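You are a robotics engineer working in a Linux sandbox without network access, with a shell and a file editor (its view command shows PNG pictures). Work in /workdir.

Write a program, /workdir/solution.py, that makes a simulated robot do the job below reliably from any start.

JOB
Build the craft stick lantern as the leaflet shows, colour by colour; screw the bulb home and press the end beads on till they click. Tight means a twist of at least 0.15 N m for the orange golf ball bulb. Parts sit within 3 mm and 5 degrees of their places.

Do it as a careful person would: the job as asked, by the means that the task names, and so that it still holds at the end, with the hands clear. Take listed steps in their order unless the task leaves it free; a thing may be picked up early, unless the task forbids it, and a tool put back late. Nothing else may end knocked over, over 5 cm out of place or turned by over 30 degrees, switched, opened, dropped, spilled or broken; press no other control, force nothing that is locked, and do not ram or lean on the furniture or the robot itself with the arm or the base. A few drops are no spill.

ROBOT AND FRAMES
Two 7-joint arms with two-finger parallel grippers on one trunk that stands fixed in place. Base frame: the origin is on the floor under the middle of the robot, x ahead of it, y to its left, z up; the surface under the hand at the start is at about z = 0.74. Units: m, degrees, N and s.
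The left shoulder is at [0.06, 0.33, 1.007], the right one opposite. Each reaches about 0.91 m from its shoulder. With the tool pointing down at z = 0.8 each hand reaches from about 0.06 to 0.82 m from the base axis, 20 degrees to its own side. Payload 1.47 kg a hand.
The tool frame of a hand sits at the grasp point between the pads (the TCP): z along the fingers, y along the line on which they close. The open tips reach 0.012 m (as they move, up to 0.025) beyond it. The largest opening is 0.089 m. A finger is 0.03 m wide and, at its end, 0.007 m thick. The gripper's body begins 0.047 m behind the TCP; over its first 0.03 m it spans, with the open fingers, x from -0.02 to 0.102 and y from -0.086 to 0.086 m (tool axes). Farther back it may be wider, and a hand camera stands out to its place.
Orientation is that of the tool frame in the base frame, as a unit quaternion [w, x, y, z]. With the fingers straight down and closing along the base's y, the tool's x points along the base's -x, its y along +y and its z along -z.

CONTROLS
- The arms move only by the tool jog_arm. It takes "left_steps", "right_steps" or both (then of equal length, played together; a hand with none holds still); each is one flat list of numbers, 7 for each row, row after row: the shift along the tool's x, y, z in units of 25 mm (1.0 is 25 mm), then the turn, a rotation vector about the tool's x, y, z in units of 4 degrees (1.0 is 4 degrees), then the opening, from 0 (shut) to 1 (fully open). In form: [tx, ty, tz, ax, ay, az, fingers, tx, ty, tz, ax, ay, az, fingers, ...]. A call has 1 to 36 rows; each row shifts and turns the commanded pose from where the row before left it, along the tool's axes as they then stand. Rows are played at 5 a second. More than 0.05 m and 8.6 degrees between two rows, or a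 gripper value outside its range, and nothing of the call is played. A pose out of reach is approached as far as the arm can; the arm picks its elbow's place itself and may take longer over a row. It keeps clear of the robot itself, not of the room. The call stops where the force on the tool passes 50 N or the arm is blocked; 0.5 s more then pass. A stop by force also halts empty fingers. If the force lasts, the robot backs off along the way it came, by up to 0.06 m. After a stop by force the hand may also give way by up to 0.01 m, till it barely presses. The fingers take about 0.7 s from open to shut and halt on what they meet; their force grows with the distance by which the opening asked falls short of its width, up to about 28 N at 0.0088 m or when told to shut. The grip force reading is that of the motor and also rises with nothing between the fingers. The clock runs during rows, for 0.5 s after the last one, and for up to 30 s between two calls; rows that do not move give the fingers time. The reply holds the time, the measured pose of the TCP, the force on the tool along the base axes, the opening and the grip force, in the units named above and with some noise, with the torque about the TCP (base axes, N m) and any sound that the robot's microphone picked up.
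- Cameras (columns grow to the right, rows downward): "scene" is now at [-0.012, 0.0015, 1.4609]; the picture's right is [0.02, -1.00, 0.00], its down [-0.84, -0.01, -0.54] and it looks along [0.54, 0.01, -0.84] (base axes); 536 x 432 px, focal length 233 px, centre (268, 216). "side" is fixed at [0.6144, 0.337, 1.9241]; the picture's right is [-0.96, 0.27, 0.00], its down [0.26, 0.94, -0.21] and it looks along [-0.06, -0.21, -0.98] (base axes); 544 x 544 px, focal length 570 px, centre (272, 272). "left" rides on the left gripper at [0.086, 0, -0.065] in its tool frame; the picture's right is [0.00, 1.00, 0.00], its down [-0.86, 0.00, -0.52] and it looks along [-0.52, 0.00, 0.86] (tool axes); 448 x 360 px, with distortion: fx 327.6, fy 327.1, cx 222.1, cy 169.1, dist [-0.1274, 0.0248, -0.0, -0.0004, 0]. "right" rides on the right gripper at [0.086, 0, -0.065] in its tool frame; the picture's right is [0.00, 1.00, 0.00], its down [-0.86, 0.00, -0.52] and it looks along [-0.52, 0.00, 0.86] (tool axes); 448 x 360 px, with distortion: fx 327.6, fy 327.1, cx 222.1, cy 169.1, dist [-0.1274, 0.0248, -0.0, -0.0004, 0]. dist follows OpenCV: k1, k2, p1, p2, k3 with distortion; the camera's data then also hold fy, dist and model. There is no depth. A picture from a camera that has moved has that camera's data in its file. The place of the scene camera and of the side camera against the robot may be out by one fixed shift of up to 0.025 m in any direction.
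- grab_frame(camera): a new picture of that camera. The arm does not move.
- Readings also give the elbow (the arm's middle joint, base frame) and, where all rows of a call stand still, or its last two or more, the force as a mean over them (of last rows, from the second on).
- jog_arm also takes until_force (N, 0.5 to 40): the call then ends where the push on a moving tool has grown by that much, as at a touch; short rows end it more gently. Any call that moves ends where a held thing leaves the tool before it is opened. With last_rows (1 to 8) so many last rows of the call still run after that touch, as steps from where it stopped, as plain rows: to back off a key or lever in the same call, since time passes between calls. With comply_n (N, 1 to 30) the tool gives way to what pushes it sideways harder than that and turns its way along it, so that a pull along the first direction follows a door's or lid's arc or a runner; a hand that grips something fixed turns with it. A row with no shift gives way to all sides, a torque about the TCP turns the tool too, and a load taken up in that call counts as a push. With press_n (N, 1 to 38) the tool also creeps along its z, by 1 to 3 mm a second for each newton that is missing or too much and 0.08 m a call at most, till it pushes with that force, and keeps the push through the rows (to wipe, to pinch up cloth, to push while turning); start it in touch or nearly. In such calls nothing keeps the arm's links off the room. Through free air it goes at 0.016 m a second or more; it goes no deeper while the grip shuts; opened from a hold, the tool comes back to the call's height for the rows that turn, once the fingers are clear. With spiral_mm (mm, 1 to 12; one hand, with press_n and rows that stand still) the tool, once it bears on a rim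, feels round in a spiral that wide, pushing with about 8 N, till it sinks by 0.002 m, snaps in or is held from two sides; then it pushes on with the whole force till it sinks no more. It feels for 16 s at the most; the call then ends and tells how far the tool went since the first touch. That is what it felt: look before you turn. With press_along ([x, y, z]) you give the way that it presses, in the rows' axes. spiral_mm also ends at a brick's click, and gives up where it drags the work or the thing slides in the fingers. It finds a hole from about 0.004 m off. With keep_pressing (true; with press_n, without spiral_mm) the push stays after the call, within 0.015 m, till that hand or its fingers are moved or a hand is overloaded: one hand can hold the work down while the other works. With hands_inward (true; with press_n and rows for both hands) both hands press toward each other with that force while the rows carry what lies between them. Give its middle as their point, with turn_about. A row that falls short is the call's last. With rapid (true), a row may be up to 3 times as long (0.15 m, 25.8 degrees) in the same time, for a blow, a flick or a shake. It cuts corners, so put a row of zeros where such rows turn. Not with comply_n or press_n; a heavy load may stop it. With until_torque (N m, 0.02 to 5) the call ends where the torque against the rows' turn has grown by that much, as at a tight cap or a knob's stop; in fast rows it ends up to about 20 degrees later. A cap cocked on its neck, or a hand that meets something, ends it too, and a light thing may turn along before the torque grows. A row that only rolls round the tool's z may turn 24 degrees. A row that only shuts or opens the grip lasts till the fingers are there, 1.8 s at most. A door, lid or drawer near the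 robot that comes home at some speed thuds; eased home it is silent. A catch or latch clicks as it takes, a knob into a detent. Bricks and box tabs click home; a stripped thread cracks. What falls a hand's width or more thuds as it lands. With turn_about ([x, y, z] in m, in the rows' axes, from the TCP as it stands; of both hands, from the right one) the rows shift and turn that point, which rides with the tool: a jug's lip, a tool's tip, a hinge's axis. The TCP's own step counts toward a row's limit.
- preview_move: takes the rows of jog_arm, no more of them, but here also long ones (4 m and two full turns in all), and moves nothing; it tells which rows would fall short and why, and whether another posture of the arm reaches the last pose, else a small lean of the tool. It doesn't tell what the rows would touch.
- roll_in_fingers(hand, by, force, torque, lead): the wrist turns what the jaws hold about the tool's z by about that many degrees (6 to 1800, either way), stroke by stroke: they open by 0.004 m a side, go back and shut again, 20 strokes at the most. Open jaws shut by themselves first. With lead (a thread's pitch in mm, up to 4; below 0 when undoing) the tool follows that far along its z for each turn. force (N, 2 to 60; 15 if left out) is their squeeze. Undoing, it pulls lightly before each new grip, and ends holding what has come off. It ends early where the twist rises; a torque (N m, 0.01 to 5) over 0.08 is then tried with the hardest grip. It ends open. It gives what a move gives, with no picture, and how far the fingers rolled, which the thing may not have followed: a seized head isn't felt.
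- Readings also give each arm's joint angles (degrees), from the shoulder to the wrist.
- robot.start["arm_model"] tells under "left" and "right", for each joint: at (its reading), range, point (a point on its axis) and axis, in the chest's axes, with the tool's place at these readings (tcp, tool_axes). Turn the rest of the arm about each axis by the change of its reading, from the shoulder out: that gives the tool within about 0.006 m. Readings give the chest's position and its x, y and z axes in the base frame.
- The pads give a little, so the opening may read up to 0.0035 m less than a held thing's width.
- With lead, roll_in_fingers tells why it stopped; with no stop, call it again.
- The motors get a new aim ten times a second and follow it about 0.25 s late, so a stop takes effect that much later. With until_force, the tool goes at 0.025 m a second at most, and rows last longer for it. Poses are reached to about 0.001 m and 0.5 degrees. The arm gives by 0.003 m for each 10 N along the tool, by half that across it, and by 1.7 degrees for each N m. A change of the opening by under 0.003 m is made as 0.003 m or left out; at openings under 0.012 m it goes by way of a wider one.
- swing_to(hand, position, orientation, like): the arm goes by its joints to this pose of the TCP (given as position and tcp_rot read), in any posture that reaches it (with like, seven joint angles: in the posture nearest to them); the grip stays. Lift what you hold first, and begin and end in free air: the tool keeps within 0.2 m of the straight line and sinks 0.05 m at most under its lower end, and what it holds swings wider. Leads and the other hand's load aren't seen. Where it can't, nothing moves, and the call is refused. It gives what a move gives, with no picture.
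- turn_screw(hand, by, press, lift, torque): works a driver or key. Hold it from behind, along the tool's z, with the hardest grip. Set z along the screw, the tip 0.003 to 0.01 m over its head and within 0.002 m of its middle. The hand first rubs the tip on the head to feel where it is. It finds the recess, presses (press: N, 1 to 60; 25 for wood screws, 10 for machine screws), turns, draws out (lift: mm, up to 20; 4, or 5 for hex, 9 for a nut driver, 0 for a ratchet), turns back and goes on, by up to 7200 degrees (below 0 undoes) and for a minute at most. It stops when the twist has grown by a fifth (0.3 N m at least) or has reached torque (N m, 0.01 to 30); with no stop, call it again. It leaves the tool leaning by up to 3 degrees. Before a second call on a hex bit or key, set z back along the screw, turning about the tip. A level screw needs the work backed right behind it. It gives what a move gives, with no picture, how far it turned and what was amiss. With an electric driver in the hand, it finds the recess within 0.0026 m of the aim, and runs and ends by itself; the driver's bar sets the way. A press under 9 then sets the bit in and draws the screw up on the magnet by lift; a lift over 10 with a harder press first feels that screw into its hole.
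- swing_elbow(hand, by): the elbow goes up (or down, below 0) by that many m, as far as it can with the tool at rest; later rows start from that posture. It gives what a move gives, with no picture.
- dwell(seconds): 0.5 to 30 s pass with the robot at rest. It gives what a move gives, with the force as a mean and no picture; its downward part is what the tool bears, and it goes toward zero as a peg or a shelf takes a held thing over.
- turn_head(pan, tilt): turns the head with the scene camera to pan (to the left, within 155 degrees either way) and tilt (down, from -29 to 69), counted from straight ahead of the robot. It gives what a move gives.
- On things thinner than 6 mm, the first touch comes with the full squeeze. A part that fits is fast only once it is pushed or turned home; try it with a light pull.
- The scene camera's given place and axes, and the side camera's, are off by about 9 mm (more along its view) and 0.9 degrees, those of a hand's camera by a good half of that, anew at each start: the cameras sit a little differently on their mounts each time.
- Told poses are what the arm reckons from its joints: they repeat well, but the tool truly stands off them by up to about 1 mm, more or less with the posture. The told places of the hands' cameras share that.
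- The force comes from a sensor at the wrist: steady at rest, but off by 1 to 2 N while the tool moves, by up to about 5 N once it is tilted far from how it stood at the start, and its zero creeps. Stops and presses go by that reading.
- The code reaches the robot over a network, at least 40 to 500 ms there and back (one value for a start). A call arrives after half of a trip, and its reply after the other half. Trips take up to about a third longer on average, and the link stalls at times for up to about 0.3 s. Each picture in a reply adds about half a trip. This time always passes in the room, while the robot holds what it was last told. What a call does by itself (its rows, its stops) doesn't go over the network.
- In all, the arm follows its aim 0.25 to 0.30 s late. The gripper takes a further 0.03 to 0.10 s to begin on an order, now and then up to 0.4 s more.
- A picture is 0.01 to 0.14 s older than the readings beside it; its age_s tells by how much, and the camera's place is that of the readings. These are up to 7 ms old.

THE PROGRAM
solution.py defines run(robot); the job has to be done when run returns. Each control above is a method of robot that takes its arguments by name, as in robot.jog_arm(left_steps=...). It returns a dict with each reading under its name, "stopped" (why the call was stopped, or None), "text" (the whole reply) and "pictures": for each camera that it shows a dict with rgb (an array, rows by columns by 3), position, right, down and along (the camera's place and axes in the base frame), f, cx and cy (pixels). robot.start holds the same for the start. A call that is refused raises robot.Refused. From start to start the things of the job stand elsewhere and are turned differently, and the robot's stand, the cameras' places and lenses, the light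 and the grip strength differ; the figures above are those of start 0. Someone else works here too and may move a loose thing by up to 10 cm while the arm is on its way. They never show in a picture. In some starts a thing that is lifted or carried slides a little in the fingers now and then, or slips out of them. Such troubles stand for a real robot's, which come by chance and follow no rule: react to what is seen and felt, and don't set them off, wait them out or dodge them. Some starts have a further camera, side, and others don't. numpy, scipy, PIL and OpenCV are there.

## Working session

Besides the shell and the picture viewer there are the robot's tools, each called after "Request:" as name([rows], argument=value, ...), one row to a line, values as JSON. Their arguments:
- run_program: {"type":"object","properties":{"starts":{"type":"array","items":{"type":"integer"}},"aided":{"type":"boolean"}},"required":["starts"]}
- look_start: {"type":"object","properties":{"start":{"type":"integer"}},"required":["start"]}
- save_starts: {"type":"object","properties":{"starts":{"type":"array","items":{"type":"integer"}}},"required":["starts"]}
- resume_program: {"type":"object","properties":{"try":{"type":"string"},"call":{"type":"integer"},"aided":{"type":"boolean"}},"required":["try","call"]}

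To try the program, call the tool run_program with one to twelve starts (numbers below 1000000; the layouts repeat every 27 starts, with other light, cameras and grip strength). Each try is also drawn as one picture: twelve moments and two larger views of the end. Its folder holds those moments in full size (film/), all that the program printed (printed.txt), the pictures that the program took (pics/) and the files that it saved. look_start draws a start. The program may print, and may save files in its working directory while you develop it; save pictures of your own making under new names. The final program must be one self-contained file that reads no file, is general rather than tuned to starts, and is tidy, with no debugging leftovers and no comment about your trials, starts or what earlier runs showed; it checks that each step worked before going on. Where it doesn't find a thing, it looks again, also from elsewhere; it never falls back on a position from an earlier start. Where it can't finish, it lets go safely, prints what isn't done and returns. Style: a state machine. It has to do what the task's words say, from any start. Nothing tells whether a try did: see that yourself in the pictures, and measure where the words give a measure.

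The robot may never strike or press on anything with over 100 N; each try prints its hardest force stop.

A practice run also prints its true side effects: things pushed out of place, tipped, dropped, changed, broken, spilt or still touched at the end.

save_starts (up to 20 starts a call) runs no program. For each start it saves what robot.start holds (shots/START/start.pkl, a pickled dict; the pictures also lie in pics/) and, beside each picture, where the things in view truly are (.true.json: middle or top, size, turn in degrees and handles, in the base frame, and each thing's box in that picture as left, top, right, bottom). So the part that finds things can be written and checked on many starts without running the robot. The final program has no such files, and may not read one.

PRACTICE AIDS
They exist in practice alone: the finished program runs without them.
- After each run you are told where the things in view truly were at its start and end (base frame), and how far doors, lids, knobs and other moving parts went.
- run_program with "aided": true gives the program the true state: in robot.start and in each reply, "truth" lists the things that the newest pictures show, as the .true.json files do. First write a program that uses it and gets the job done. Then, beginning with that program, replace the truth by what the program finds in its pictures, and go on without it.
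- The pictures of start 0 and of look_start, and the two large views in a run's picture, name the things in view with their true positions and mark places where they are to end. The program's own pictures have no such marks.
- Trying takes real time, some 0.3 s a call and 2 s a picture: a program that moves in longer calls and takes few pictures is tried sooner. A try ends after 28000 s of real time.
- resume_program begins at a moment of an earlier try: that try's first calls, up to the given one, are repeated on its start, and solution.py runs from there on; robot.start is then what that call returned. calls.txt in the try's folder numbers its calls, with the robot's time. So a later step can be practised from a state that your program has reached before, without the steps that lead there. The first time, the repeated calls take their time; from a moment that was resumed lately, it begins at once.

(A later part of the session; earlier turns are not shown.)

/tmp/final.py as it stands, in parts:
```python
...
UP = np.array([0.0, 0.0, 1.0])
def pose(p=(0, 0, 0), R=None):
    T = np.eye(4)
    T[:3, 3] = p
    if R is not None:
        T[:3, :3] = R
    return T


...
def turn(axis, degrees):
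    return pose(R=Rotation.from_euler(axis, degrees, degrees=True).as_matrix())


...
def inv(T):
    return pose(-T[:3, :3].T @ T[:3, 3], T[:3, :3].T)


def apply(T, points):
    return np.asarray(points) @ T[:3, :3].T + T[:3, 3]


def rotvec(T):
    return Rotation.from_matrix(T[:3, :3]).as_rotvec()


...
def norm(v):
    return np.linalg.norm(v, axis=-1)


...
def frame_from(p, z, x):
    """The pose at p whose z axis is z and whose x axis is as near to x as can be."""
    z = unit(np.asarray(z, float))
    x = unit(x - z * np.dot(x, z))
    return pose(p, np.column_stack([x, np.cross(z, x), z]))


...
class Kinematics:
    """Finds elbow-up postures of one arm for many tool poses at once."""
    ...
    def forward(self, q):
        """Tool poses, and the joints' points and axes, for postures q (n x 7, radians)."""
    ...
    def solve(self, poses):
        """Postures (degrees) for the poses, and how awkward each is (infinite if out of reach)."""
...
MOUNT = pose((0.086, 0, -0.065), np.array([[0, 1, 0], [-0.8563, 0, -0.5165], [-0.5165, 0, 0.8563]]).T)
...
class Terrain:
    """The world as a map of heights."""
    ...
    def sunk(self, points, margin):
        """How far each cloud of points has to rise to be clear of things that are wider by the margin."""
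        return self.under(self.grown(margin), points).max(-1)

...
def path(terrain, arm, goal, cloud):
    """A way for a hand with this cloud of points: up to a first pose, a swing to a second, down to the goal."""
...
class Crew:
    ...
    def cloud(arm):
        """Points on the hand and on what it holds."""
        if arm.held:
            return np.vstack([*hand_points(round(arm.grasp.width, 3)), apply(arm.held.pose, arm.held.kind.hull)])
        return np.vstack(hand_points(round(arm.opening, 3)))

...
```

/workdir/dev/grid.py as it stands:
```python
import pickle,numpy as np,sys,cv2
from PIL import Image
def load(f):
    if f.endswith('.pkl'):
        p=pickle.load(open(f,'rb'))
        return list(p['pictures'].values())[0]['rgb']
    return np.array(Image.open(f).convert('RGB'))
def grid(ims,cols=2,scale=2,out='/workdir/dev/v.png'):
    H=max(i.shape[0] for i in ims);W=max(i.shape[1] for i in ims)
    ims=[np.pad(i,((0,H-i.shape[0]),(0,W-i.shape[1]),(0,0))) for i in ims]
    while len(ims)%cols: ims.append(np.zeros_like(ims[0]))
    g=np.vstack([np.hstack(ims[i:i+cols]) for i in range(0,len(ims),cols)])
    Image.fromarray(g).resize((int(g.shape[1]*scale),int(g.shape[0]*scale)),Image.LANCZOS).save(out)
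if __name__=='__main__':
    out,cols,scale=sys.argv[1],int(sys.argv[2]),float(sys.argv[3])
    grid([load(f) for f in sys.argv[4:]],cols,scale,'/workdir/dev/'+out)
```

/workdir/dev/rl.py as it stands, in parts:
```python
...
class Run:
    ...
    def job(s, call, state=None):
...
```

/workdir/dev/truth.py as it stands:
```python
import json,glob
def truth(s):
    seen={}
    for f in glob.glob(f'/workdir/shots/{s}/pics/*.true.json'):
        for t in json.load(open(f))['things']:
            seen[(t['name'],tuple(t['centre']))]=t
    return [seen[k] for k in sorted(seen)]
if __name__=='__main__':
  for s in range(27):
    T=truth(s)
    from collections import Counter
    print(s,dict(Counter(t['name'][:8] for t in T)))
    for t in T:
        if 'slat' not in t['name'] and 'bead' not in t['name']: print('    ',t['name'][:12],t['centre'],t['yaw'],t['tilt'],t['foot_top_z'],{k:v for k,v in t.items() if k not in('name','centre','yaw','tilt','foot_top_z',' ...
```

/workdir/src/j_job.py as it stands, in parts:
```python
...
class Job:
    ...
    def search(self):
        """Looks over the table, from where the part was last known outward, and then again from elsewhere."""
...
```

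View /workdir/dev/v.png

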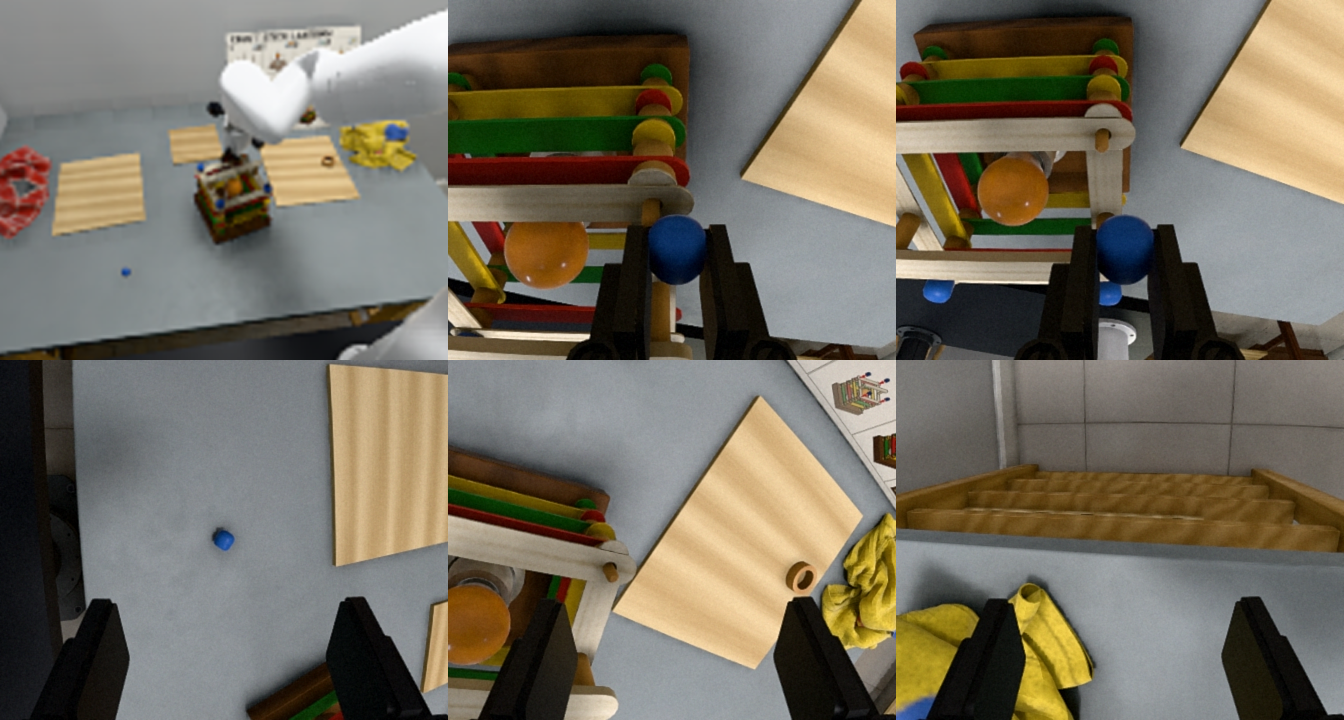

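```bash
cd /workdir && cp solution.py bak/final_036.py && cat > solution.py <<'E'
def run(robot):
    s = robot.start
    print(s.get("text"))
    print({k: v for k, v in s.items() if k.startswith("right")})
E
```

```text
(no output)
```

Request:
resume_program(try="036_start20019", call=920)

```text
start 20019: the program ran to its end; ended at 1539 s after 0 calls; force stops 0; side effects: none; picture: runs/037_start20019/film.png
truly, at the start (base frame, m): lantern base middle [0.485, -0.121, 0.813], turned -155.0 degrees; green slat middle [0.587, 0.264, 0.756], turned -85.0 degrees; green slat middle [0.401, -0.317, 0.748], turned -46.0 degrees; yellow slat middle [0.501, 0.256, 0.756], turned -85.0 degrees; yellow slat middle [0.729, 0.297, 0.752], turned -101.0 degrees; red slat middle [0.642, -0.34, 0.756], turned -90.0 degrees; red slat middle [0.63, 0.267, 0.756], turned -85.0 degrees; green slat middle [0.555, -0.34, 0.756], turned -90.0 degrees; green slat middle [0.544, 0.26, 0.756], turned -85.0 degrees; yellow slat middle [0.51, 0.151, 0.752], turned 6.0 degrees; yellow slat middle [0.685, -0.34, 0.756], turned -90.0 degrees; red slat middle [0.674, 0.297, 0.756], turned -84.0 degrees; red slat middle [0.599, -0.34, 0.756], turned -90.0 degrees; handle frame middle [0.708, 0.012, 0.769], turned 92.0 degrees; orange golf ball bulb middle [0.759, -0.465, 0.762], turned 80.0 degrees; blue end bead middle [0.728, -0.285, 0.757], turned 90.0 degrees
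truly, at the end (base frame, m): lantern base middle [0.479, -0.12, 0.813], turned -158.0 degrees; green slat middle [0.423, -0.142, 0.821], turned 112.0 degrees; green slat middle [0.456, -0.065, 0.775], turned 22.0 degrees; yellow slat middle [0.424, -0.143, 0.791], turned 112.0 degrees; yellow slat middle [0.457, -0.065, 0.836], turned -158.0 degrees; red slat middle [0.423, -0.142, 0.851], turned 112.0 degrees; red slat middle [0.534, -0.098, 0.851], turned 112.0 degrees; green slat middle [0.534, -0.098, 0.821], turned -68.0 degrees; green slat middle [0.502, -0.176, 0.775], turned 22.0 degrees; yellow slat middle [0.502, -0.176, 0.836], turned -158.0 degrees; yellow slat middle [0.535, -0.098, 0.791], turned 112.0 degrees; red slat middle [0.501, -0.176, 0.806], turned 22.0 degrees; red slat middle [0.457, -0.065, 0.806], turned -158.0 degrees; handle frame middle [0.479, -0.121, 0.883], turned 22.0 degrees; orange golf ball bulb middle [0.479, -0.12, 0.833], turned 17.0 degrees; blue end bead middle [0.513, -0.042, 0.884], turned 113.0 degrees
time_s: 1539.2
left_position: [0.4404, 0.3497, 1.2998]
left_tcp_rot: [-0.001, 0.976, -0.001, 0.217]
left_contact_force: [0.8, -0.3, -1.0]
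left_mean force: [0.85, -0.32, -1.02]
left_wrist_torque: [0.04, 0.01, -0.05]
left_finger_gap: 0.0705
left_grip_force: 0.0
left_joint angles: [-4.0, -26.2, 0.1, 94.6, 1.6, 86.6, -3.8]
left_elbow: [-0.0219, 0.3239, 1.293]
right_position: [0.2639, 0.159, 0.9909]
right_tcp_rot: [-0.023, 0.666, 0.707, 0.237]
right_contact_force: [-0.8, -0.2, -0.4]
right_mean force: [-0.84, -0.14, -0.4]
right_wrist_torque: [0.07, -0.1, -0.03]
right_finger_gap: 0.0705
right_grip_force: 0.0
right_joint angles: [63.5, -5.4, 5.6, 128.9, -14.1, 30.7, -13.7]
right_elbow: [0.0661, -0.3061, 1.304]
right joints allow a turn about the tool's z of: [190.0, -160.0]
chest position: [-0.0, 0.0001, 1.0071]
chest axes: [[1.0, 0.0, 0.0], [0.0, 1.0, 0.0], [0.0, 0.0, 1.0]]
head pan, tilt: [-6.4, 51.8]
{'right_position': [0.2639, 0.159, 0.9909], 'right_tcp_rot': [-0.023, 0.666, 0.707, 0.237], 'right_contact_force': [-0.8, -0.2, -0.4], 'right_mean force': [-0.84, -0.14, -0.4], 'right_wrist_torque': [0.07, -0.1, -0.03], 'right_finger_gap': 0.0705, 'right_grip_force': 0.0, 'right_joint angles': [63.5, -5.4, 5.6, 128.9, -14.1, 30.7, -13.7], 'right_elbow': [0.0661, -0.3061, 1.304], "right joints allow a turn about the tool's z of": [190.0, -160.0]}
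```

Request:
resume_program(try="036_start20019", call=922)

```text
start 20019: the program ran to its end; ended at 1571 s after 0 calls; force stops 1, the hardest at 50 N; side effects: none; picture: runs/038_start20019/film.png
truly, at the start (base frame, m): lantern base middle [0.485, -0.121, 0.813], turned -155.0 degrees; green slat middle [0.587, 0.264, 0.756], turned -85.0 degrees; green slat middle [0.401, -0.317, 0.748], turned -46.0 degrees; yellow slat middle [0.501, 0.256, 0.756], turned -85.0 degrees; yellow slat middle [0.729, 0.297, 0.752], turned -101.0 degrees; red slat middle [0.642, -0.34, 0.756], turned -90.0 degrees; red slat middle [0.63, 0.267, 0.756], turned -85.0 degrees; green slat middle [0.555, -0.34, 0.756], turned -90.0 degrees; green slat middle [0.544, 0.26, 0.756], turned -85.0 degrees; yellow slat middle [0.51, 0.151, 0.752], turned 6.0 degrees; yellow slat middle [0.685, -0.34, 0.756], turned -90.0 degrees; red slat middle [0.674, 0.297, 0.756], turned -84.0 degrees; red slat middle [0.599, -0.34, 0.756], turned -90.0 degrees; handle frame middle [0.708, 0.012, 0.769], turned 92.0 degrees; orange golf ball bulb middle [0.759, -0.465, 0.762], turned 80.0 degrees; blue end bead middle [0.728, -0.285, 0.757], turned 90.0 degrees
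truly, at the end (base frame, m): lantern base middle [0.496, -0.125, 0.813], turned -168.0 degrees; green slat middle [0.437, -0.137, 0.821], turned 102.0 degrees; green slat middle [0.483, -0.067, 0.775], turned 12.0 degrees; yellow slat middle [0.437, -0.137, 0.791], turned 102.0 degrees; yellow slat middle [0.483, -0.066, 0.836], turned -168.0 degrees; red slat middle [0.437, -0.137, 0.851], turned 102.0 degrees; red slat middle [0.554, -0.113, 0.851], turned 101.0 degrees; green slat middle [0.554, -0.113, 0.821], turned -79.0 degrees; green slat middle [0.508, -0.183, 0.775], turned 12.0 degrees; yellow slat middle [0.507, -0.184, 0.836], turned -169.0 degrees; yellow slat middle [0.554, -0.113, 0.791], turned 101.0 degrees; red slat middle [0.507, -0.184, 0.806], turned 11.0 degrees; red slat middle [0.483, -0.066, 0.806], turned -168.0 degrees; handle frame middle [0.496, -0.126, 0.883], turned 12.0 degrees; orange golf ball bulb middle [0.496, -0.125, 0.833], turned 7.0 degrees; blue end bead middle [0.542, -0.054, 0.884], turned 103.0 degrees
time_s: 1571.4
left_position: [0.4391, 0.3516, 1.3009]
left_tcp_rot: [-0.002, 0.976, 0.001, 0.219]
left_contact_force: [0.5, 0.0, -1.5]
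left_wrist_torque: [0.02, -0.04, -0.06]
left_finger_gap: 0.0705
left_grip_force: 0.0
left_joint angles: [-4.2, -26.5, 0.0, 94.7, 1.5, 86.5, -3.7]
left_elbow: [-0.0229, 0.324, 1.2929]
right_position: [0.5724, -0.1671, 0.8996]
right_tcp_rot: [0.055, 0.982, 0.041, 0.175]
right_contact_force: [-0.8, 1.5, 0.0]
right_wrist_torque: [-0.13, -0.06, -0.02]
right_finger_gap: 0.0775
right_grip_force: 0.1
right_joint angles: [27.8, 7.8, -7.6, 125.4, -21.6, 31.4, 32.7]
right_elbow: [0.1438, -0.294, 1.29]
chest position: [-0.0, 0.0003, 1.0071]
chest axes: [[1.0, -0.0001, 0.0001], [0.0001, 1.0, -0.0003], [-0.0001, 0.0003, 1.0]]
head pan, tilt: [-6.4, 51.8]
stops so far: 1, the hardest at 50 N
stopped (right hand): the force on the tool passed its limit at 50 N (the readings are from after the stop); the commanded pose is now the measured one
{'right_position': [0.5724, -0.1671, 0.8996], 'right_tcp_rot': [0.055, 0.982, 0.041, 0.175], 'right_contact_force': [-0.8, 1.5, 0.0], 'right_wrist_torque': [-0.13, -0.06, -0.02], 'right_finger_gap': 0.0775, 'right_grip_force': 0.1, 'right_joint angles': [27.8, 7.8, -7.6, 125.4, -21.6, 31.4, 32.7], 'right_elbow': [0.1438, -0.294, 1.29]}
```

```bash
cd /workdir && cp bak/final_036.py solution.py && sed -n 268,295p src/h_plan.py
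```

```text
    for direction in directions:
        eye = target + distance * direction
        blocked = terrain.sunk(np.linspace(target + 0.05 * direction, eye, 40), 0.012) > 0
        angles = [np.degrees(np.arccos(min(1, np.dot(direction, unit(shot.eye - target))))) for shot in earlier]
        price = 30 * blocked + sum(max(0, 50 - angle) ** 2 / 150 for angle in angles)
        price += (0 if earlier else 8 * (1 - direction[2])) + whim * CHANCE.random()
        for roll in range(0, 360, 30):
            tools.append(frame_from(eye, -direction, np.array([0, 1.0, 0])) @ turn("z", roll) @ inv(MOUNT))
            cost.append(price + 2 * (1 + tools[-1][2, 2]))
    tools = np.array(tools)
    clear = terrain.sunk(spread(tools, np.vstack(hand_points(0.07))), 0.03) < -0.035
    cost = np.where(clear & (tools[:, 2, 2] < -0.3), cost, np.inf)
    return cheapest([strain(terrain, arm, cost, tools) + np.abs(arm.kin.solve(tools)[0] - arm.joints).max(1) / 60
                     + 2 * arm.parked for arm in arms], arms, tools)


def low_path(terrain, arm, goal, cloud):
    """Poses that carry a part to the goal no higher over things than need be; none if the arm can't go that way."""
    now, then = arm.kin.solve([arm.aim, goal])[0]
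    count = 3 + int(max(apart(arm.aim, goal)[0] / 0.012, np.abs(then - now).max() / 6))
    tools = arm.kin.forward(np.radians(np.linspace(now, then, count)))[0]
    tools[[0, -1]] = arm.aim, goal
    need = tools[:, 2, 3] + terrain.sunk(spread(tools, cloud), 0.025) + CARRY
    need[[0, -1]] = np.maximum(need[[0, -1]], tools[[0, -1], 2, 3])
    steps = 0.024 * np.abs(np.subtract.outer(range(count), range(count)))
    tools[:, 2, 3] = np.max(need - steps, 1)
    smooth = np.abs(np.diff([arm.joints, *arm.kin.solve(tools)[0]], axis=0)).max() < 30
    return list(tools) if smooth and np.isfinite(strain(terrain, arm, np.zeros(count), tools)).all() else []
```

```bash
cd /workdir/dev && cat lib.py | head -40; python - <<'E'
from rl import *
import json
r=Run('035_start10016')
k=Kinematics(r.start['arm_model']['right'],pose(r.start["chest position"], np.array(r.start["chest axes"]).T))
q0=np.array([63.5, -5.4, 5.6, 128.9, -14.1, 30.7, -13.7]); q1=np.array([27.8, 7.8, -7.6, 125.4, -21.6, 31.4, 32.7])
np.set_printoptions(precision=3,suppress=True,linewidth=200)
for f in np.arange(0,3.1,0.25):
    q=q0+(q1-q0)*f; T=k.forward(np.radians(q[None]))[0][0]; print(f,q.round(0),T[:3,3],T[:3,2], apply(T@MOUNT,(0,0,0)))
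print(k.solve([k.forward(np.radians(q0[None]))[0][0]]))
for n in (982,985,988,991):
    d=json.load(open(f'/workdir/runs/036_start20019/pics/{n}_right.json'))
    C=pose(d['position'],np.column_stack([d['right'],d['down'],d['along']])); T=C@inv(MOUNT); print(n,T[:3,3],k.solve([T]))
E
```

```text
import glob,pickle,sys,json
sys.path.insert(0,'/workdir/dev')
for f in sorted(glob.glob('/workdir/src/*.py')): exec(compile(open(f).read(),f,'exec'))
np.set_printoptions(precision=4,suppress=True,linewidth=170)
from grid import grid
from truth import truth
def loadlog(run): return {e['name']:e for e in pickle.load(open(f'/workdir/runs/{run}/log.pkl','rb'))}
def loadpic(run,name):
    from PIL import Image
    p=json.load(open(f'/workdir/runs/{run}/pics/{name}.json')); p['rgb']=np.array(Image.open(f'/workdir/runs/{run}/pics/{name}.png').convert('RGB')); return p
def overlay(sh,items,scale=3,box=None):
    im=cv2.resize(sh.rgb.astype(np.uint8),None,fx=scale,fy=scale,interpolation=cv2.INTER_CUBIC)
    m=cv2.resize(sh.hidden.astype(np.uint8),None,fx=scale,fy=scale,interpolation=0)
    im[(m-cv2.erode(m,np.ones((3,3))))>0]=(255,0,255)
    allp=[]
    for pieces,T in items:
        P,n,o=sh.edges(pieces,T)
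        if not len(P): continue
        uv=sh.project(apply(T,P)); allp.append(uv)
        for u in uv: cv2.circle(im,tuple(np.round(((u+0.5)*scale-0.5)*16).astype(int)),12,(0,255,255),-1,cv2.LINE_AA,4)
    if box and allp:
        a=np.vstack(allp);c=((a.min(0)+a.max(0))/2*scale).astype(int); im=np.pad(im,((box,box),(box,box),(0,0))); im=im[c[1]:c[1]+2*box,c[0]:c[0]+2*box]
    return im
def report(f):
    if f.seen<10: return 'unseen'
    names=np.array([p.colour for p in f.pieces])
    return ' '.join(f"{c}:{(names==c).sum()}/{f.good[names==c].mean():.2f}/{-np.median(f.misses[(names==c)&f.good]) if (f.good&(names==c)).any() else 0:+.2f}" for c in sorted(set(names)))
def fmt(T): return f"{(T[:3,3]*1000).round(1)} ypr {Rotation.from_matrix(T[:3,:3]).as_euler('ZYX',degrees=True).round(2)}"
mounts=pickle.load(open('/workdir/dev/mounts.pkl','rb'))
def mk(e,M): return Shot(e['pic'],e['tool'][:3,3],e['gap'],M)
def world_from(s,verbose=True):
    import time
    L=loadlog(f'015_start{s}'); S={k:mk(e,mounts[s,e['hand']]) for k,e in L.items()}
    w=World(); w.leaflet=find_leaflet([S['leaf0'],S['leaf1']],0.74)
    w.base=w.find_base(S['rightbase']).pose
    t0=time.time()
    for k in S:
        if k[-1] in '0123' and k[:-1] in ('left','right') or k in('rightbase','rightframe'): w.observe(S[k])
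    if verbose: print(s,'observe',round(time.time()-t0,1),[(p.kind.name[:3],round(float(p.pose[2,2]),1)) for p in w.parts if p.pose[2,2]<0.95],len(w.parts))
    return w
0.0 [ 64.  -5.   6. 129. -14.  31. -14.] [0.263 0.16  0.992] [ 0.282  0.367 -0.887] [0.235 0.216 1.079]
0.25 [ 55.  -2.   2. 128. -16.  31.  -2.] [0.365 0.107 0.969] [ 0.341  0.262 -0.903] [0.366 0.167 1.058]
0.5 [ 46.   1.  -1. 127. -18.  31.  10.] [0.454 0.033 0.945] [ 0.372  0.146 -0.917] [0.48  0.086 1.035]
0.75 [ 37.   4.  -4. 126. -20.  31.  21.] [ 0.524 -0.061  0.922] [ 0.374  0.024 -0.927] [ 0.571 -0.024  1.012]
1.0 [ 28.   8.  -8. 125. -22.  31.  33.] [ 0.572 -0.168  0.899] [ 0.346 -0.094 -0.934] [ 0.63  -0.153  0.988]
1.25 [ 19.  11. -11. 125. -23.  32.  44.] [ 0.595 -0.284  0.877] [ 0.288 -0.204 -0.936] [ 0.654 -0.293  0.966]
1.5 [ 10.  14. -14. 124. -25.  32.  56.] [ 0.591 -0.403  0.856] [ 0.203 -0.297 -0.933] [ 0.642 -0.433  0.946]
1.75 [  1.  18. -18. 123. -27.  32.  68.] [ 0.561 -0.518  0.836] [ 0.095 -0.367 -0.925] [ 0.595 -0.563  0.928]
2.0 [ -8.  21. -21. 122. -29.  32.  79.] [ 0.505 -0.625  0.819] [-0.03  -0.409 -0.912] [ 0.52  -0.676  0.912]
2.25 [-17.  24. -24. 121. -31.  32.  91.] [ 0.427 -0.717  0.803] [-0.165 -0.42  -0.892] [ 0.421 -0.765  0.9  ]
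2.5 [-26.  28. -27. 120. -33.  32. 102.] [ 0.33  -0.79   0.791] [-0.302 -0.398 -0.866] [ 0.308 -0.826  0.89 ]
2.75 [-35.  31. -31. 119. -35.  33. 114.] [ 0.219 -0.84   0.781] [-0.434 -0.342 -0.833] [ 0.188 -0.858  0.882]
3.0 [-44.  34. -34. 118. -37.  33. 126.] [ 0.1   -0.865  0.774] [-0.552 -0.255 -0.794] [ 0.068 -0.861  0.877]
(array([[ 68.257,  -5.367,   0.913, 128.862, -14.919,  30.809, -13.115]]), array([0.028]))
982 [ 0.536 -0.754  0.857] (array([[-39.272,  28.445,  -1.842, 103.044,  -6.093,  31.722,  55.171]]), array([0.007]))
985 [ 0.536 -0.729  0.981] (array([[-35.332,  11.185,  -2.762, 111.903, -22.057,  29.705,  38.616]]), array([0.065]))
988 [ 0.442 -0.801  0.95 ] (array([[-55.963,  14.497,   2.369, 108.448,  17.277,  38.738,  54.612]]), array([0.04]))
991 [ 0.647 -0.673  0.944] (array([[-16.656,  37.509,  -6.884,  74.354, -29.663,  63.283,   5.552]]), array([0.138]))
```

```bash
cd /workdir/dev && grep -n -m6 -i "swing" ../runs/035_start10016/trace.txt | cut -c1-330; cat harness.py 2>/dev/null | head -80; ls
```

```text
2:1 swing  t=2.5 l p[0.4348, 0.2937, 1.1935] z[ 0.21 -0.05 -0.98] F[0.1, 0.0, -0.3] T[0.0, -0.01, 0.0] g 0.0887 J[ 16 -26  -8 108  -2  85 -81]
3:2 swing  t=5.0 l p[0.4395, 0.35, 1.3002] z[ 0.42  0.   -0.91] F[-0.1, 0.1, -0.7] T[0.0, -0.04, 0.0] g 0.0887 J[ -4 -26   0  94   2  87  -4]
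4:3 swing  t=7.5 r p[0.4884, -0.502, 1.2034] z[ 0.21 -0.03 -0.98] F[0.2, -0.6, -0.2] T[0.08, 0.01, 0.01] g 0.0887 J[-17  -9  -6  91   2  86  67]
5:4 swing  t=9.8 r p[0.4402, -0.3499, 1.2994] z[ 0.42 -0.   -0.91] F[0.7, -0.9, -0.7] T[0.11, 0.05, 0.05] g 0.0887 J[ -3 -26  -1  94   1  87  -3]
6:5 swing  t=11.6 r p[0.5115, -0.0081, 1.1114] z[ 0.43  0.2  -0.88] F[0.6, -1.4, -0.2] T[0.19, 0.06, 0.11] g 0.0887 J[ 36  -6   1 110  -8  48  16]
9:8 swing  t=15.6 r p[0.5602, -0.1597, 1.0741] z[ 0.52  0.   -0.86] F[0.5, -1.2, -0.5] T[0.14, 0.02, 0.09] g 0.0887 J[ 21 -11   1 122 -17  41  32]


import pickle, time, zlib, os, functools, traceback
np.set_printoptions(precision=4, suppress=True, linewidth=170)
def fmt(T): return 'None' if T is None else f"{(T[:3,3]*1000).round(1)} ypr {Rotation.from_matrix(T[:3,:3]).as_euler('ZYX',degrees=True).round(1)}"
def report(f):
    if f.seen < 10: return 'unseen'
    names=np.array([p.colour for p in f.pieces])
    return f'sc {f.score:.2f} '+' '.join(f"{c}:{(names==c).sum()}/{f.good[names==c].mean():.2f}" for c in sorted(set(names)))
class Spy:
    def __init__(s, robot):
        s._r = robot; s.start = robot.start; s.Refused = robot.Refused; s.n = 0; s.t = 0; s.log = open('trace.txt', 'w'); s.truth = robot.start.get('truth'); s.pics = {}
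    def say(s, *a): print(*a, file=s.log, flush=True)
    def __getattr__(s, name):
        f = getattr(s._r, name)
        def g(**kw):
            s.n += 1
            try: r = f(**kw)
            except s._r.Refused as e:
                s.say(s.n, name, 'REFUSED', e); raise
            h = kw.get('hand') or ('left' if 'left_steps' in kw else 'right' if 'right_steps' in kw else None)
            opts = ' '.join(f"{k[:5]}={len(v) // 7 if k.endswith('steps') else v}" for k, v in kw.items() if k not in ('like', 'position', 'orientation', 'hand', 'press_along'))
            line = f'{s.n} {name[:5]} {opts}'
            if h and 'time_s' in r:
                s.t = r['time_s']; w,x,y,z = r[h+'_tcp_rot']; M = Rotation.from_quat([x,y,z,w]).as_matrix()
                line += f" t={s.t} {h[0]} p{r[h+'_position']} z{M[:,2].round(2)} F{r[h+'_contact_force']} T{r[h+'_wrist_torque']} g {r[h+'_finger_gap']} J{np.round(r[h+'_joint angles']).astype(int)}"
            if r.get('stopped'): line += ' STOP ' + str(r['stopped'])
            extra = [l for l in r['text'].split('\n') if not l.startswith(('time_s', 'left_', 'right_', 'chest', 'head', 'taken', 'left joints', 'right joints', 'stopped'))]
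            if extra: line += ' | ' + ' | '.join(extra)
            s.say(line)
            if 'truth' in r: s.truth = r['truth']
            return r
        return g
def snapshot(job):
    w = job.world; P = lambda p: None if p is None else (p.kind.name, p.pose)
    return dict(world=dict(table=w.table, leaflet=w.leaflet, base=w.base, surveyed=w.surveyed), built=[P(p) for p in w.built], parts=[P(p) for p in w.parts],
        votes=zlib.compress(w.votes.astype(np.float16).tobytes(), 1), steps=[(k.name, list(pl)) for k, pl in job.steps],
        arms=[dict({k: getattr(a, k) for k in ('aim', 'opening', 'mount_error', 'parked', 'clicked')}, reply={k: v for k, v in a.reply.items() if k not in ('pictures', 'truth')}, held=P(a.held), grasp=a.grasp and tuple(a.grasp)) for a in job.crew.arms],
        arm=job.arm and job.arm.name, part=P(job.part), index=w.parts.index(job.part) if job.part in w.parts else None, job=dict(place=job.place, tries=job.tries, failed=list(job.failed)))
def restore(job, d):
    K = {k.name: k for k in KINDS}; P = lambda p: None if p is None else Part(K[p[0]], p[1]); w = job.world
    vars(w).update(d['world']); w.built = [P(p) for p in d['built']]; w.parts = [P(p) for p in d['parts']]
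    w.votes = np.frombuffer(zlib.decompress(d['votes']), np.float16).reshape(w.votes.shape).astype(np.float32)
    job.steps = [(K[k], pl) for k, pl in d['steps']]; vars(job).update(d['job'])
    for a, e in zip(job.crew.arms, d['arms']):
        vars(a).update(e); a.held = P(e['held']); a.grasp = e['grasp'] and Grasp(*(e['grasp'] + (0.004,))[:5])
        if a.name == d['arm']: job.arm = a
    job.part = P(d['part']) if d['index'] is None else w.parts[d['index']]
STATES = 'survey choose search inspect pick make_room clear_away drag route set_down lay_aside hand_over mount find_lantern check push_down screw press_bead done recover take_stock make_out stop'.split()
def torture(spy):
    what, n = TORTURE; left = [n]; rng = np.random.default_rng(int(abs(spy.start['right_position'][0] * 1e4 + spy.start['pictures']['scene']['position'][0] * 1e6)) + n)
    survey, choose, mount = Job.survey, Job.choose, Job.mount; last = [None]
    def survey2(job):
        nxt = survey(job); w = what if isinstance(what, str) else what[rng.integers(len(what))]
        odd = [p for p in job.world.parts if isinstance(p.kind, Slat) and p.pose[2, 2] < 0.9]
        if w == 'slat': job.steps = [(odd[0].kind if odd else list(SLATS.values())[rng.integers(3)], job.steps[1][1][:1])]
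        else: job.steps = [s for s in job.steps if s[0].name == w]
        print('torture', job.kind.name)
        return nxt
    def choose2(job):
        parts = [p for p in job.world.parts if job.steps and p.kind is job.kind]
        if not parts: return choose(job)
        job.in_the_way = False
        job.part = min(parts, key=lambda p: p.pose[2, 2] if last[0] is None else norm(p.middle - last[0]))
        return job.inspect
    def mount2(job):
        if not left[0]: return mount(job) if isinstance(job.kind, Slat) else job.stop
        left[0] -= 1; arm = job.arm; t = Terrain(job.world); b = job.world.base[:3, 3]
        for _ in range(500):
            p = np.array([rng.uniform(0.42, 0.74), b[1] + rng.uniform(-0.33, 0.38), rng.uniform(0.82, 0.87)])
            T = hand_down(p, rng.uniform(0, 360), rng.uniform(0, 35), rng.uniform(-50, 50))
            if (norm((p - b)[:2]) > 0.19 or NEAR) and t.sunk(apply(T, job.crew.cloud(arm)), 0.025) < -0.02 and strain(t, arm, [0], T[None])[0] < 2: break
        job.crew.travel(arm, T); job.part = arm.held.moved(arm.tool); last[0] = job.part.middle
        job.crew.let_go(arm, 0.07); job.tries = 0; job.failed = []; job.routes = None
        print(f'[{spy.n}] drop', last[0].round(2))
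        return job.recover
    pick = Job.pick; drags = [2]
    def pick2(job):
        if drags[0] and isinstance(job.kind, Slat) and job.part.pose[2, 2] > 0.95:
            drags[0] -= 1; print(f'[{spy.n}] forced drag'); return job.drag
after.txt
base.py
bead_inhand.pkl
before.txt
build.sh
dbg.py
e1.py
e10.py
e2.py
e3.py
e4.py
e5.py
e6.py
e7.py
e8.py
e9.py
ed.py
ends.py
exp1.py
exp2.py
exp3.py
exp4.py
exp5.py
exp6.py
exp7.py
exp8.py
grid.py
hand_023_start15.pkl
hand_023_start16.pkl
hand_023_start17.pkl
hand_023_start18.pkl
hand_023_start19.pkl
hand_023_start20.pkl
hand_023_start21.pkl
hand_023_start22.pkl
hand_024_start37.pkl
hand_024_start40.pkl
hand_024_start41.pkl
hand_024_start42.pkl
hand_024_start44.pkl
hand_024_start45.pkl
hand_024_start49.pkl
hand_025_start54.pkl
hand_025_start56.pkl
hand_025_start59.pkl
hand_025_start61.pkl
hand_025_start66.pkl
hand_025_start70.pkl
hand_025_start73.pkl
hand_025_start74.pkl
hand_025_start75.pkl
hand_025_start78.pkl
hand_026_start28.pkl
hand_026_start30.pkl
hand_026_start31.pkl
hand_026_start33.pkl
hand_026_start35.pkl
hand_026_start36.pkl
hand_026_start38.pkl
hand_026_start64.pkl
hand_026_start67.pkl
harness.py
inhand_bulb.pkl
inhand_slat.pkl
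leaf.py
lib.py
lint.py
mounts.pkl
mounts2.pkl
pv.py
rl.py
s0.pkl
sheet.py
sheet0.png
sheet1.png
sheet2.png
showlog.py
sight_024_start37.pkl
sight_024_start40.pkl
sight_024_start41.pkl
sight_024_start42.pkl
sight_024_start44.pkl
sight_024_start45.pkl
sight_024_start49.pkl
sight_025_start54.pkl
sight_025_start56.pkl
sight_025_start59.pkl
sight_025_start61.pkl
sight_025_start66.pkl
sight_025_start70.pkl
sight_025_start73.pkl
sight_025_start74.pkl
sight_025_start75.pkl
sight_025_start78.pkl
t1.py
t10.py
t100.py
t101.py
t102.py
t103.py
t104.py
t105.py
t106.py
t11.py
t12.py
t13.py
t14.py
t15.py
t16.py
t17.py
t18.py
t19.py
t2.py
t20.py
t21.py
t22.py
t23.py
t24.py
t25.py
t26.py
t27.py
t28.py
t29.py
t3.py
t30.py
t31.py
t32.py
t33.py
t4.py
t40.py
t41.py
t42.py
t43.py
t44.py
t45.py
t46.py
t47.py
t48.py
t49.py
t5.py
t50.py
t51.py
t52.py
t53.py
t54.py
t55.py
t56.py
t57.py
t58.py
t59.py
t6.py
t60.py
t61.py
t62.py
t63.py
t7.py
t70.py
t71.py
t72.py
t73.py
t74.py
t75.py
t76.py
t77.py
t78.py
t79.py
t8.py
t80.py
t81.py
t82.py
t83.py
t84.py
t85.py
t86.py
t87.py
t88.py
t89.py
t9.py
t90.py
t91.py
t92.py
t93.py
t94.py
t95.py
t96.py
t97.py
t98.py
t99.py
terr19.png
terr20.png
tr.sh
truth.py
v.png
v026.png
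v2.png
v3.png
world1.pkl
world23.pkl
world26.pkl
world9.pkl
world_view.py
wv2.py
```

```bash
cd /workdir/dev && cat > t110.py <<'E'
from rl import *
r=Run('035_start10016'); job=r.job(10**6); w=job.world
print(len(w.built)); w.base=pose((0.479,-0.12,w.table))@turn('z',22); w.leaflet=None; w.votes[:]=0
arm=job.crew.right; q0=np.array([63.5, -5.4, 5.6, 128.9, -14.1, 30.7, -13.7]); q1=np.array([27.8, 7.8, -7.6, 125.4, -21.6, 31.4, 32.7])
arm.reply=dict(arm.reply); arm.reply['right_joint angles']=q0
arm.aim=pose((0.2639,0.159,0.9909),Rotation.from_quat([0.666,0.707,0.237,-0.023]).as_matrix()); arm.opening=0.07; arm.held=None
t=Terrain(w); target=np.array([0.555,-0.764,0.753]); cloud=job.crew.cloud(arm)
directions = [UP] + [apply(turn("z", azimuth) @ turn("y", tilt), UP) for tilt in (20, 40) for azimuth in range(0, 360, 30)]
out=[]
for d in directions[:13]:
    for roll in range(0,360,30):
        T=frame_from(target+0.198*d, -d, np.array([0, 1.0, 0])) @ turn("z", roll) @ inv(MOUNT)
        if not np.isfinite(arm.kin.solve([T])[1][0]): continue
        try: a,b,q=path(t,arm,T,cloud)
        except Trouble: continue
        legs=int(np.abs(q-q0).max()/100)+1; mid=q0+(q-q0)/legs
        P=arm.kin.forward(np.radians(np.linspace(q0,q,60)))[0]
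        k=np.argmin(norm(P[:,:2,3]-(0.572,-0.167)))
        out.append((norm(P[k,:3,3]-(0.572,-0.167,0.9)),np.degrees(norm(rotvec(inv(P[k])@arm.kin.forward(np.radians(q1[None]))[0][0]))),P[k,:3,3],(a-arm.aim)[2,3],(b-T)[2,3],legs,q.round(0),d.round(2),roll))
for o in sorted(out,key=lambda o:o[0]+o[1]/300)[:12]: print(*[np.round(x,3) for x in o])
E
python t110.py
```

```text
18
0.028 11.01 [ 0.597 -0.155  0.906] 0.06 0.0 2 [-15.  31. -12. 109. -72.  42. 124.] [0.   0.34 0.94] 270
0.038 9.727 [ 0.604 -0.147  0.906] 0.06 0.0 2 [-13.  36. -12. 100. -59.  49. 106.] [0.17 0.3  0.94] 270
0.056 5.674 [ 0.61  -0.141  0.933] 0.0 0.0 2 [-24.  30.  -9. 103. -38.  36.  87.] [0. 0. 1.] 270
0.037 12.838 [ 0.597 -0.165  0.927] 0.03 0.03 2 [-21.  23.  -9. 116. -79.  34. 133.] [-0.17  0.3   0.94] 270
0.053 10.872 [ 0.61  -0.154  0.934] 0.0 0.0 1 [-36.  24.  -6. 117. -13.  13.  64.] [-0.3  -0.17  0.94] 270
0.058 9.453 [ 0.617 -0.143  0.927] 0.0 0.03 1 [-16.  39. -10.  87. -45.  60.  86.] [0.3  0.17 0.94] 270
0.063 8.223 [ 0.618 -0.153  0.941] 0.0 0.0 2 [-39.  29.  -2. 103.  -6.  32.  55.] [-0.17 -0.3   0.94] 270
0.076 5.732 [ 0.63  -0.149  0.946] 0.0 0.0 2 [-37.  37.  -2.  85.  -9.  51.  57.] [-0.   -0.34  0.94] 270
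0.039 17.314 [ 0.605 -0.15   0.913] 0.03 0.0 2 [-16.  34. -11. 100. -53.  48. 140.] [-0.17  0.3   0.94] 300
0.045 15.744 [ 0.609 -0.143  0.905] 0.03 0.0 2 [-12.  43. -12.  89. -50.  60. 133.] [0.   0.34 0.94] 300
0.054 13.818 [ 0.603 -0.157  0.942] 0.0 0.03 2 [-28.  20.  -9. 119. -80.  21. 133.] [-0.3   0.17  0.94] 270
0.054 13.683 [ 0.609 -0.147  0.935] 0.0 0.0 2 [-28.  27.  -8. 107. -31.  32. 114.] [-0.34  0.    0.94] 300
```

```bash
cd /workdir/dev && sed -i 's/directions\[:13\]/directions/' t110.py && cat >> t110.py <<'E'
print()
for o in sorted([o for o in out if o[3]==0],key=lambda o:o[0]+o[1]/300)[:6]: print(*[np.round(x,3) for x in o])
print(t.sunk(apply(arm.kin.forward(np.radians(q1[None]))[0][0],cloud),0.025))
E
python t110.py | tail -22; cd ..; grep -h -B3 "swing.*STOP" runs/03[0-5]*/trace.txt runs/02[5-6]*/trace.txt | grep -v grab_ | sed -E 's/ F\[[^]]*\] T\[[^]]*\]//' | cut -c1-200 | head -40
```

```text
18
0.028 11.01 [ 0.597 -0.155  0.906] 0.06 0.0 2 [-15.  31. -12. 109. -72.  42. 124.] [0.   0.34 0.94] 270
0.038 9.727 [ 0.604 -0.147  0.906] 0.06 0.0 2 [-13.  36. -12. 100. -59.  49. 106.] [0.17 0.3  0.94] 270
0.056 5.674 [ 0.61  -0.141  0.933] 0.0 0.0 2 [-24.  30.  -9. 103. -38.  36.  87.] [0. 0. 1.] 270
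0.037 12.838 [ 0.597 -0.165  0.927] 0.03 0.03 2 [-21.  23.  -9. 116. -79.  34. 133.] [-0.17  0.3   0.94] 270
0.053 10.872 [ 0.61  -0.154  0.934] 0.0 0.0 1 [-36.  24.  -6. 117. -13.  13.  64.] [-0.3  -0.17  0.94] 270
0.058 9.453 [ 0.617 -0.143  0.927] 0.0 0.03 1 [-16.  39. -10.  87. -45.  60.  86.] [0.3  0.17 0.94] 270
0.063 8.223 [ 0.618 -0.153  0.941] 0.0 0.0 2 [-39.  29.  -2. 103.  -6.  32.  55.] [-0.17 -0.3   0.94] 270
0.076 5.732 [ 0.63  -0.149  0.946] 0.0 0.0 2 [-37.  37.  -2.  85.  -9.  51.  57.] [-0.   -0.34  0.94] 270
0.039 17.314 [ 0.605 -0.15   0.913] 0.03 0.0 2 [-16.  34. -11. 100. -53.  48. 140.] [-0.17  0.3   0.94] 300
0.045 15.744 [ 0.609 -0.143  0.905] 0.03 0.0 2 [-12.  43. -12.  89. -50.  60. 133.] [0.   0.34 0.94] 300
0.054 13.818 [ 0.603 -0.157  0.942] 0.0 0.03 2 [-28.  20.  -9. 119. -80.  21. 133.] [-0.3   0.17  0.94] 270
0.054 13.683 [ 0.609 -0.147  0.935] 0.0 0.0 2 [-28.  27.  -8. 107. -31.  32. 114.] [-0.34  0.    0.94] 300

0.056 5.674 [ 0.61  -0.141  0.933] 0.0 0.0 2 [-24.  30.  -9. 103. -38.  36.  87.] [0. 0. 1.] 270
0.053 10.872 [ 0.61  -0.154  0.934] 0.0 0.0 1 [-36.  24.  -6. 117. -13.  13.  64.] [-0.3  -0.17  0.94] 270
0.058 9.453 [ 0.617 -0.143  0.927] 0.0 0.03 1 [-16.  39. -10.  87. -45.  60.  86.] [0.3  0.17 0.94] 270
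0.063 8.223 [ 0.618 -0.153  0.941] 0.0 0.0 2 [-39.  29.  -2. 103.  -6.  32.  55.] [-0.17 -0.3   0.94] 270
0.076 5.732 [ 0.63  -0.149  0.946] 0.0 0.0 2 [-37.  37.  -2.  85.  -9.  51.  57.] [-0.   -0.34  0.94] 270
0.054 13.818 [ 0.603 -0.157  0.942] 0.0 0.03 2 [-28.  20.  -9. 119. -80.  21. 133.] [-0.3   0.17  0.94] 270
0.028830202359286683
```

```bash
cd /workdir/dev && cat > t111.py <<'E'
from rl import *
r=Run('035_start10016'); k=Kinematics(r.start['arm_model']['right'],pose(r.start["chest position"], np.array(r.start["chest axes"]).T))
q0=np.array([63.5, -5.4, 5.6, 128.9, -14.1, 30.7, -13.7]); q1=np.array([27.8, 7.8, -7.6, 125.4, -21.6, 31.4, 32.7])
for s in np.arange(1,2.6,0.125):
    T=k.forward(np.radians((q0+(q1-q0)*s)[None]))[0][0]; C=T@MOUNT; q,c=k.solve([T]); print(s,T[:3,3].round(3),'cam',C[:3,3].round(3),'tilt',np.degrees(np.arccos(-C[2,2])).round(0),'looks at',apply(C,(0,0,0.198)).round(3),q[0].round(0))
# how far do swings end from my own posture, and how far does the middle of the way differ?
import re
dev=[]
for f in sorted(glob.glob('/workdir/runs/035_*/trace.txt')):
    r=Run(f.split('/')[-2]); K={h[0]:Kinematics(r.start['arm_model'][h],pose(r.start["chest position"], np.array(r.start["chest axes"]).T)) for h in('left','right')}
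    last={}
    for l in open(f):
        m=re.search(r'^(\d+) (\w+).* t=\S+ ([lr]) p.*J\[([^]]*)\]',l)
        if not m: continue
        h=m[3]; q=np.array(m[4].split(),float)
        if m[2]=='swing' and h in last and 'STOP' not in l:
            T=K[h].forward(np.radians(q[None]))[0]; mine=K[h].solve(T)[0][0]
            A=K[h].forward(np.radians(np.linspace(last[h],q,9)))[0][:,:3,3]; B=K[h].forward(np.radians(np.linspace(last[h],mine,9)))[0][:,:3,3]
            dev.append((norm(A-B).max(),(B-A)[:,2].max(),np.abs(q-mine).max(),f.split('/')[-2],m[1],last[h],q,mine.round(0)))
        last[h]=q
d=np.array([x[:3] for x in dev]); print(len(d),np.percentile(d,[50,90,99,99.9],axis=0))
for x in sorted(dev,key=lambda x:-x[0])[:8]: print(*[np.round(v,3) if not isinstance(v,str) else v for v in x])
E
python t111.py
```

```text
1.0 [ 0.572 -0.168  0.899] cam [ 0.63  -0.153  0.988] tilt 13.0 looks at [ 0.593 -0.179  0.796] [ 22.   8.  -2. 125. -23.  32.  34.]
1.125 [ 0.587 -0.225  0.888] cam [ 0.647 -0.222  0.977] tilt 13.0 looks at [ 0.605 -0.239  0.784] [ 17.   9.  -2. 125. -24.  32.  40.]
1.25 [ 0.595 -0.284  0.877] cam [ 0.654 -0.293  0.966] tilt 13.0 looks at [ 0.61  -0.301  0.773] [ 11.  11.  -3. 124. -26.  32.  46.]
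1.375 [ 0.596 -0.343  0.866] cam [ 0.652 -0.363  0.956] tilt 13.0 looks at [ 0.609 -0.363  0.763] [  6.  13.  -4. 124. -28.  32.  52.]
1.5 [ 0.591 -0.403  0.856] cam [ 0.642 -0.433  0.946] tilt 12.0 looks at [ 0.6   -0.424  0.752] [  0.  14.  -4. 123. -29.  33.  59.]
1.625 [ 0.579 -0.461  0.846] cam [ 0.623 -0.5    0.936] tilt 12.0 looks at [ 0.585 -0.485  0.743] [ -5.  16.  -5. 123. -31.  33.  65.]
1.75 [ 0.561 -0.518  0.836] cam [ 0.595 -0.563  0.928] tilt 11.0 looks at [ 0.563 -0.544  0.733] [-11.  17.  -5. 122. -33.  34.  71.]
1.875 [ 0.536 -0.573  0.827] cam [ 0.561 -0.622  0.92 ] tilt 10.0 looks at [ 0.534 -0.6    0.725] [-16.  19.  -6. 122. -35.  34.  78.]
2.0 [ 0.505 -0.625  0.819] cam [ 0.52  -0.676  0.912] tilt 9.0 looks at [ 0.5   -0.653  0.717] [-22.  20.  -6. 121. -37.  35.  84.]
2.125 [ 0.469 -0.673  0.811] cam [ 0.473 -0.724  0.906] tilt 7.0 looks at [ 0.459 -0.702  0.709] [-27.  21.  -7. 121. -39.  35.  91.]
2.25 [ 0.427 -0.717  0.803] cam [ 0.421 -0.765  0.9  ] tilt 6.0 looks at [ 0.413 -0.747  0.703] [-33.  23.  -8. 120. -41.  36.  97.]
2.375 [ 0.381 -0.756  0.797] cam [ 0.366 -0.799  0.894] tilt 4.0 looks at [ 0.362 -0.786  0.697] [-38.  24.  -8. 119. -43.  37. 104.]
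2.5 [ 0.33  -0.79   0.791] cam [ 0.308 -0.826  0.89 ] tilt 2.0 looks at [ 0.306 -0.82   0.692] [-43.  25.  -9. 119. -45.  37. 110.]
1471 [[ 0.0002  0.      0.9524]
 [ 0.0012  0.0002  3.5961]
 [ 0.0059  0.0009 12.309 ]
 [ 0.0325  0.021  45.4081]]
0.132 0.032 110.99 035_start10016 937 [-60. -57. 124. 147.   6. -53.  49.] [ -2. -21.  62. 136.   4. -15.  38.] [  36.  -10.   19.  121. -107.    4.  134.]
0.044 0.039 54.605 035_start10012 29 [ -4.   4.  10. 109. -52.  36. 101.] [ -12.  -12.   20.  123. -105.    6.  112.] [-61. -29.  59. 132. -50. -16.  72.]
0.019 0.0 17.02 035_start10020 748 [-46.  28.  30. 137. -30. -29. -58.] [-25.  36.  14. 101. -13.  20.  20.] [-14.  35.   2. 101.   4.  19.   8.]
0.014 0.005 20.736 035_start10016 900 [ 46.  52.  -1.  65.  -2.  44. 112.] [ 60.  54. -16.  79.  12.  13.  61.] [52. 53. -7. 79. -9. 13. 75.]
0.013 0.0 18.73 035_start10003 104 [  10.   52.   41.   55.    7.   94. -105.] [ 26.  42.  22.  70.   3.  79. -52.] [ 38.  40.   3.  70.  15.  80. -58.]
0.012 0.0 17.776 035_start10010 804 [  10.   38.    3.   91.    4.   29. -111.] [ 20.  42.  -2. 103.  18.  -6. -59.] [ 18.  42.  -3. 104.   0.  -6. -43.]
0.011 0.0 35.038 035_start10016 929 [  10.   22.    2.  114.  -11.   37. -130.] [ -4.  -4.  37. 131. -12.   5. -44.] [ 30.  -3.   2. 130. -22.   6. -36.]
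0.01 0.004 6.045 035_start10016 27 [  0.  14.  -2. 102.   1.  63.  87.] [-46. -21.  54. 140.  -2. -16.  20.] [-47. -22.  54. 140.  -8. -16.  26.]
```

```bash
cd /workdir; grep -B2 "swing.*STOP" runs/*/trace.txt | grep -v grab_ | sed -E 's/ T\[[^]]*\]//; s/runs.//; s/.trace.txt//; s/the commanded.*//' | cut -c1-230 | tail -40
```

```text
020_start12-  choice 0.0 [ 512.9 -173.   860. ] ypr [-157.6    0.3 -178.5]
020_start12-== mount yellow slat call 525 t 881.7 tries 0
020_start12:526 swing  t=884.8 l p[0.5361, 0.0708, 0.8815] z[ 0.05 -0.03 -1.  ] F[2.2, -0.2, 1.5] g 0.0 J[ 28  16   0 112   0  48 -12] STOP stopped (left hand): the held thing left the tool; 
--
020_start12-  choice 7.4 [ 541.7   22.8 1040.2] ypr [-50.   0.  90.]
020_start12-== hand_over yellow slat call 593 t 1000.1 tries 0
020_start12:594 swing  t=1003.5 r p[0.5047, 0.1346, 0.8793] z[ 0.44  0.47 -0.76] F[1.1, 0.4, 0.4] g 0.0 J[ 46  24   2 121  11  -5  68] STOP stopped (right hand): the held thing left the tool; 
--
020_start2-== mount red slat call 640 t 1044.1 tries 0
020_start2-641 jog_a left_=1 t=1046.3 l p[0.6323, 0.2717, 0.8569] z[ 0.03  0.   -1.  ] F[-0.8, -0.5, 1.0] g 0.018 J[  4  26   2 102  -2  51 -80]
020_start2:642 swing  t=1048.6 l p[0.6022, 0.0895, 0.9119] z[ 0.01  0.   -1.  ] F[-0.7, -0.5, 0.6] g 0.0 J[ 23  26   1  92  -1  62 -24] STOP stopped (left hand): the held thing left the tool; 
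--
024_start42-  choice 0.0 [635.  -48.3 904.9] ypr [ 32.   -1.7 179.9]
024_start42-== mount bead call 607 t 1173.8 tries 0
024_start42:608 swing  t=1177.9 r p[0.6729, -0.1896, 0.9312] z[ 0.02  0.   -1.  ] F[0.6, -0.6, -0.4] g 0.0 J[ 12  32   1  79   0  68 -55] STOP stopped (right hand): the held thing left the tool; 
```

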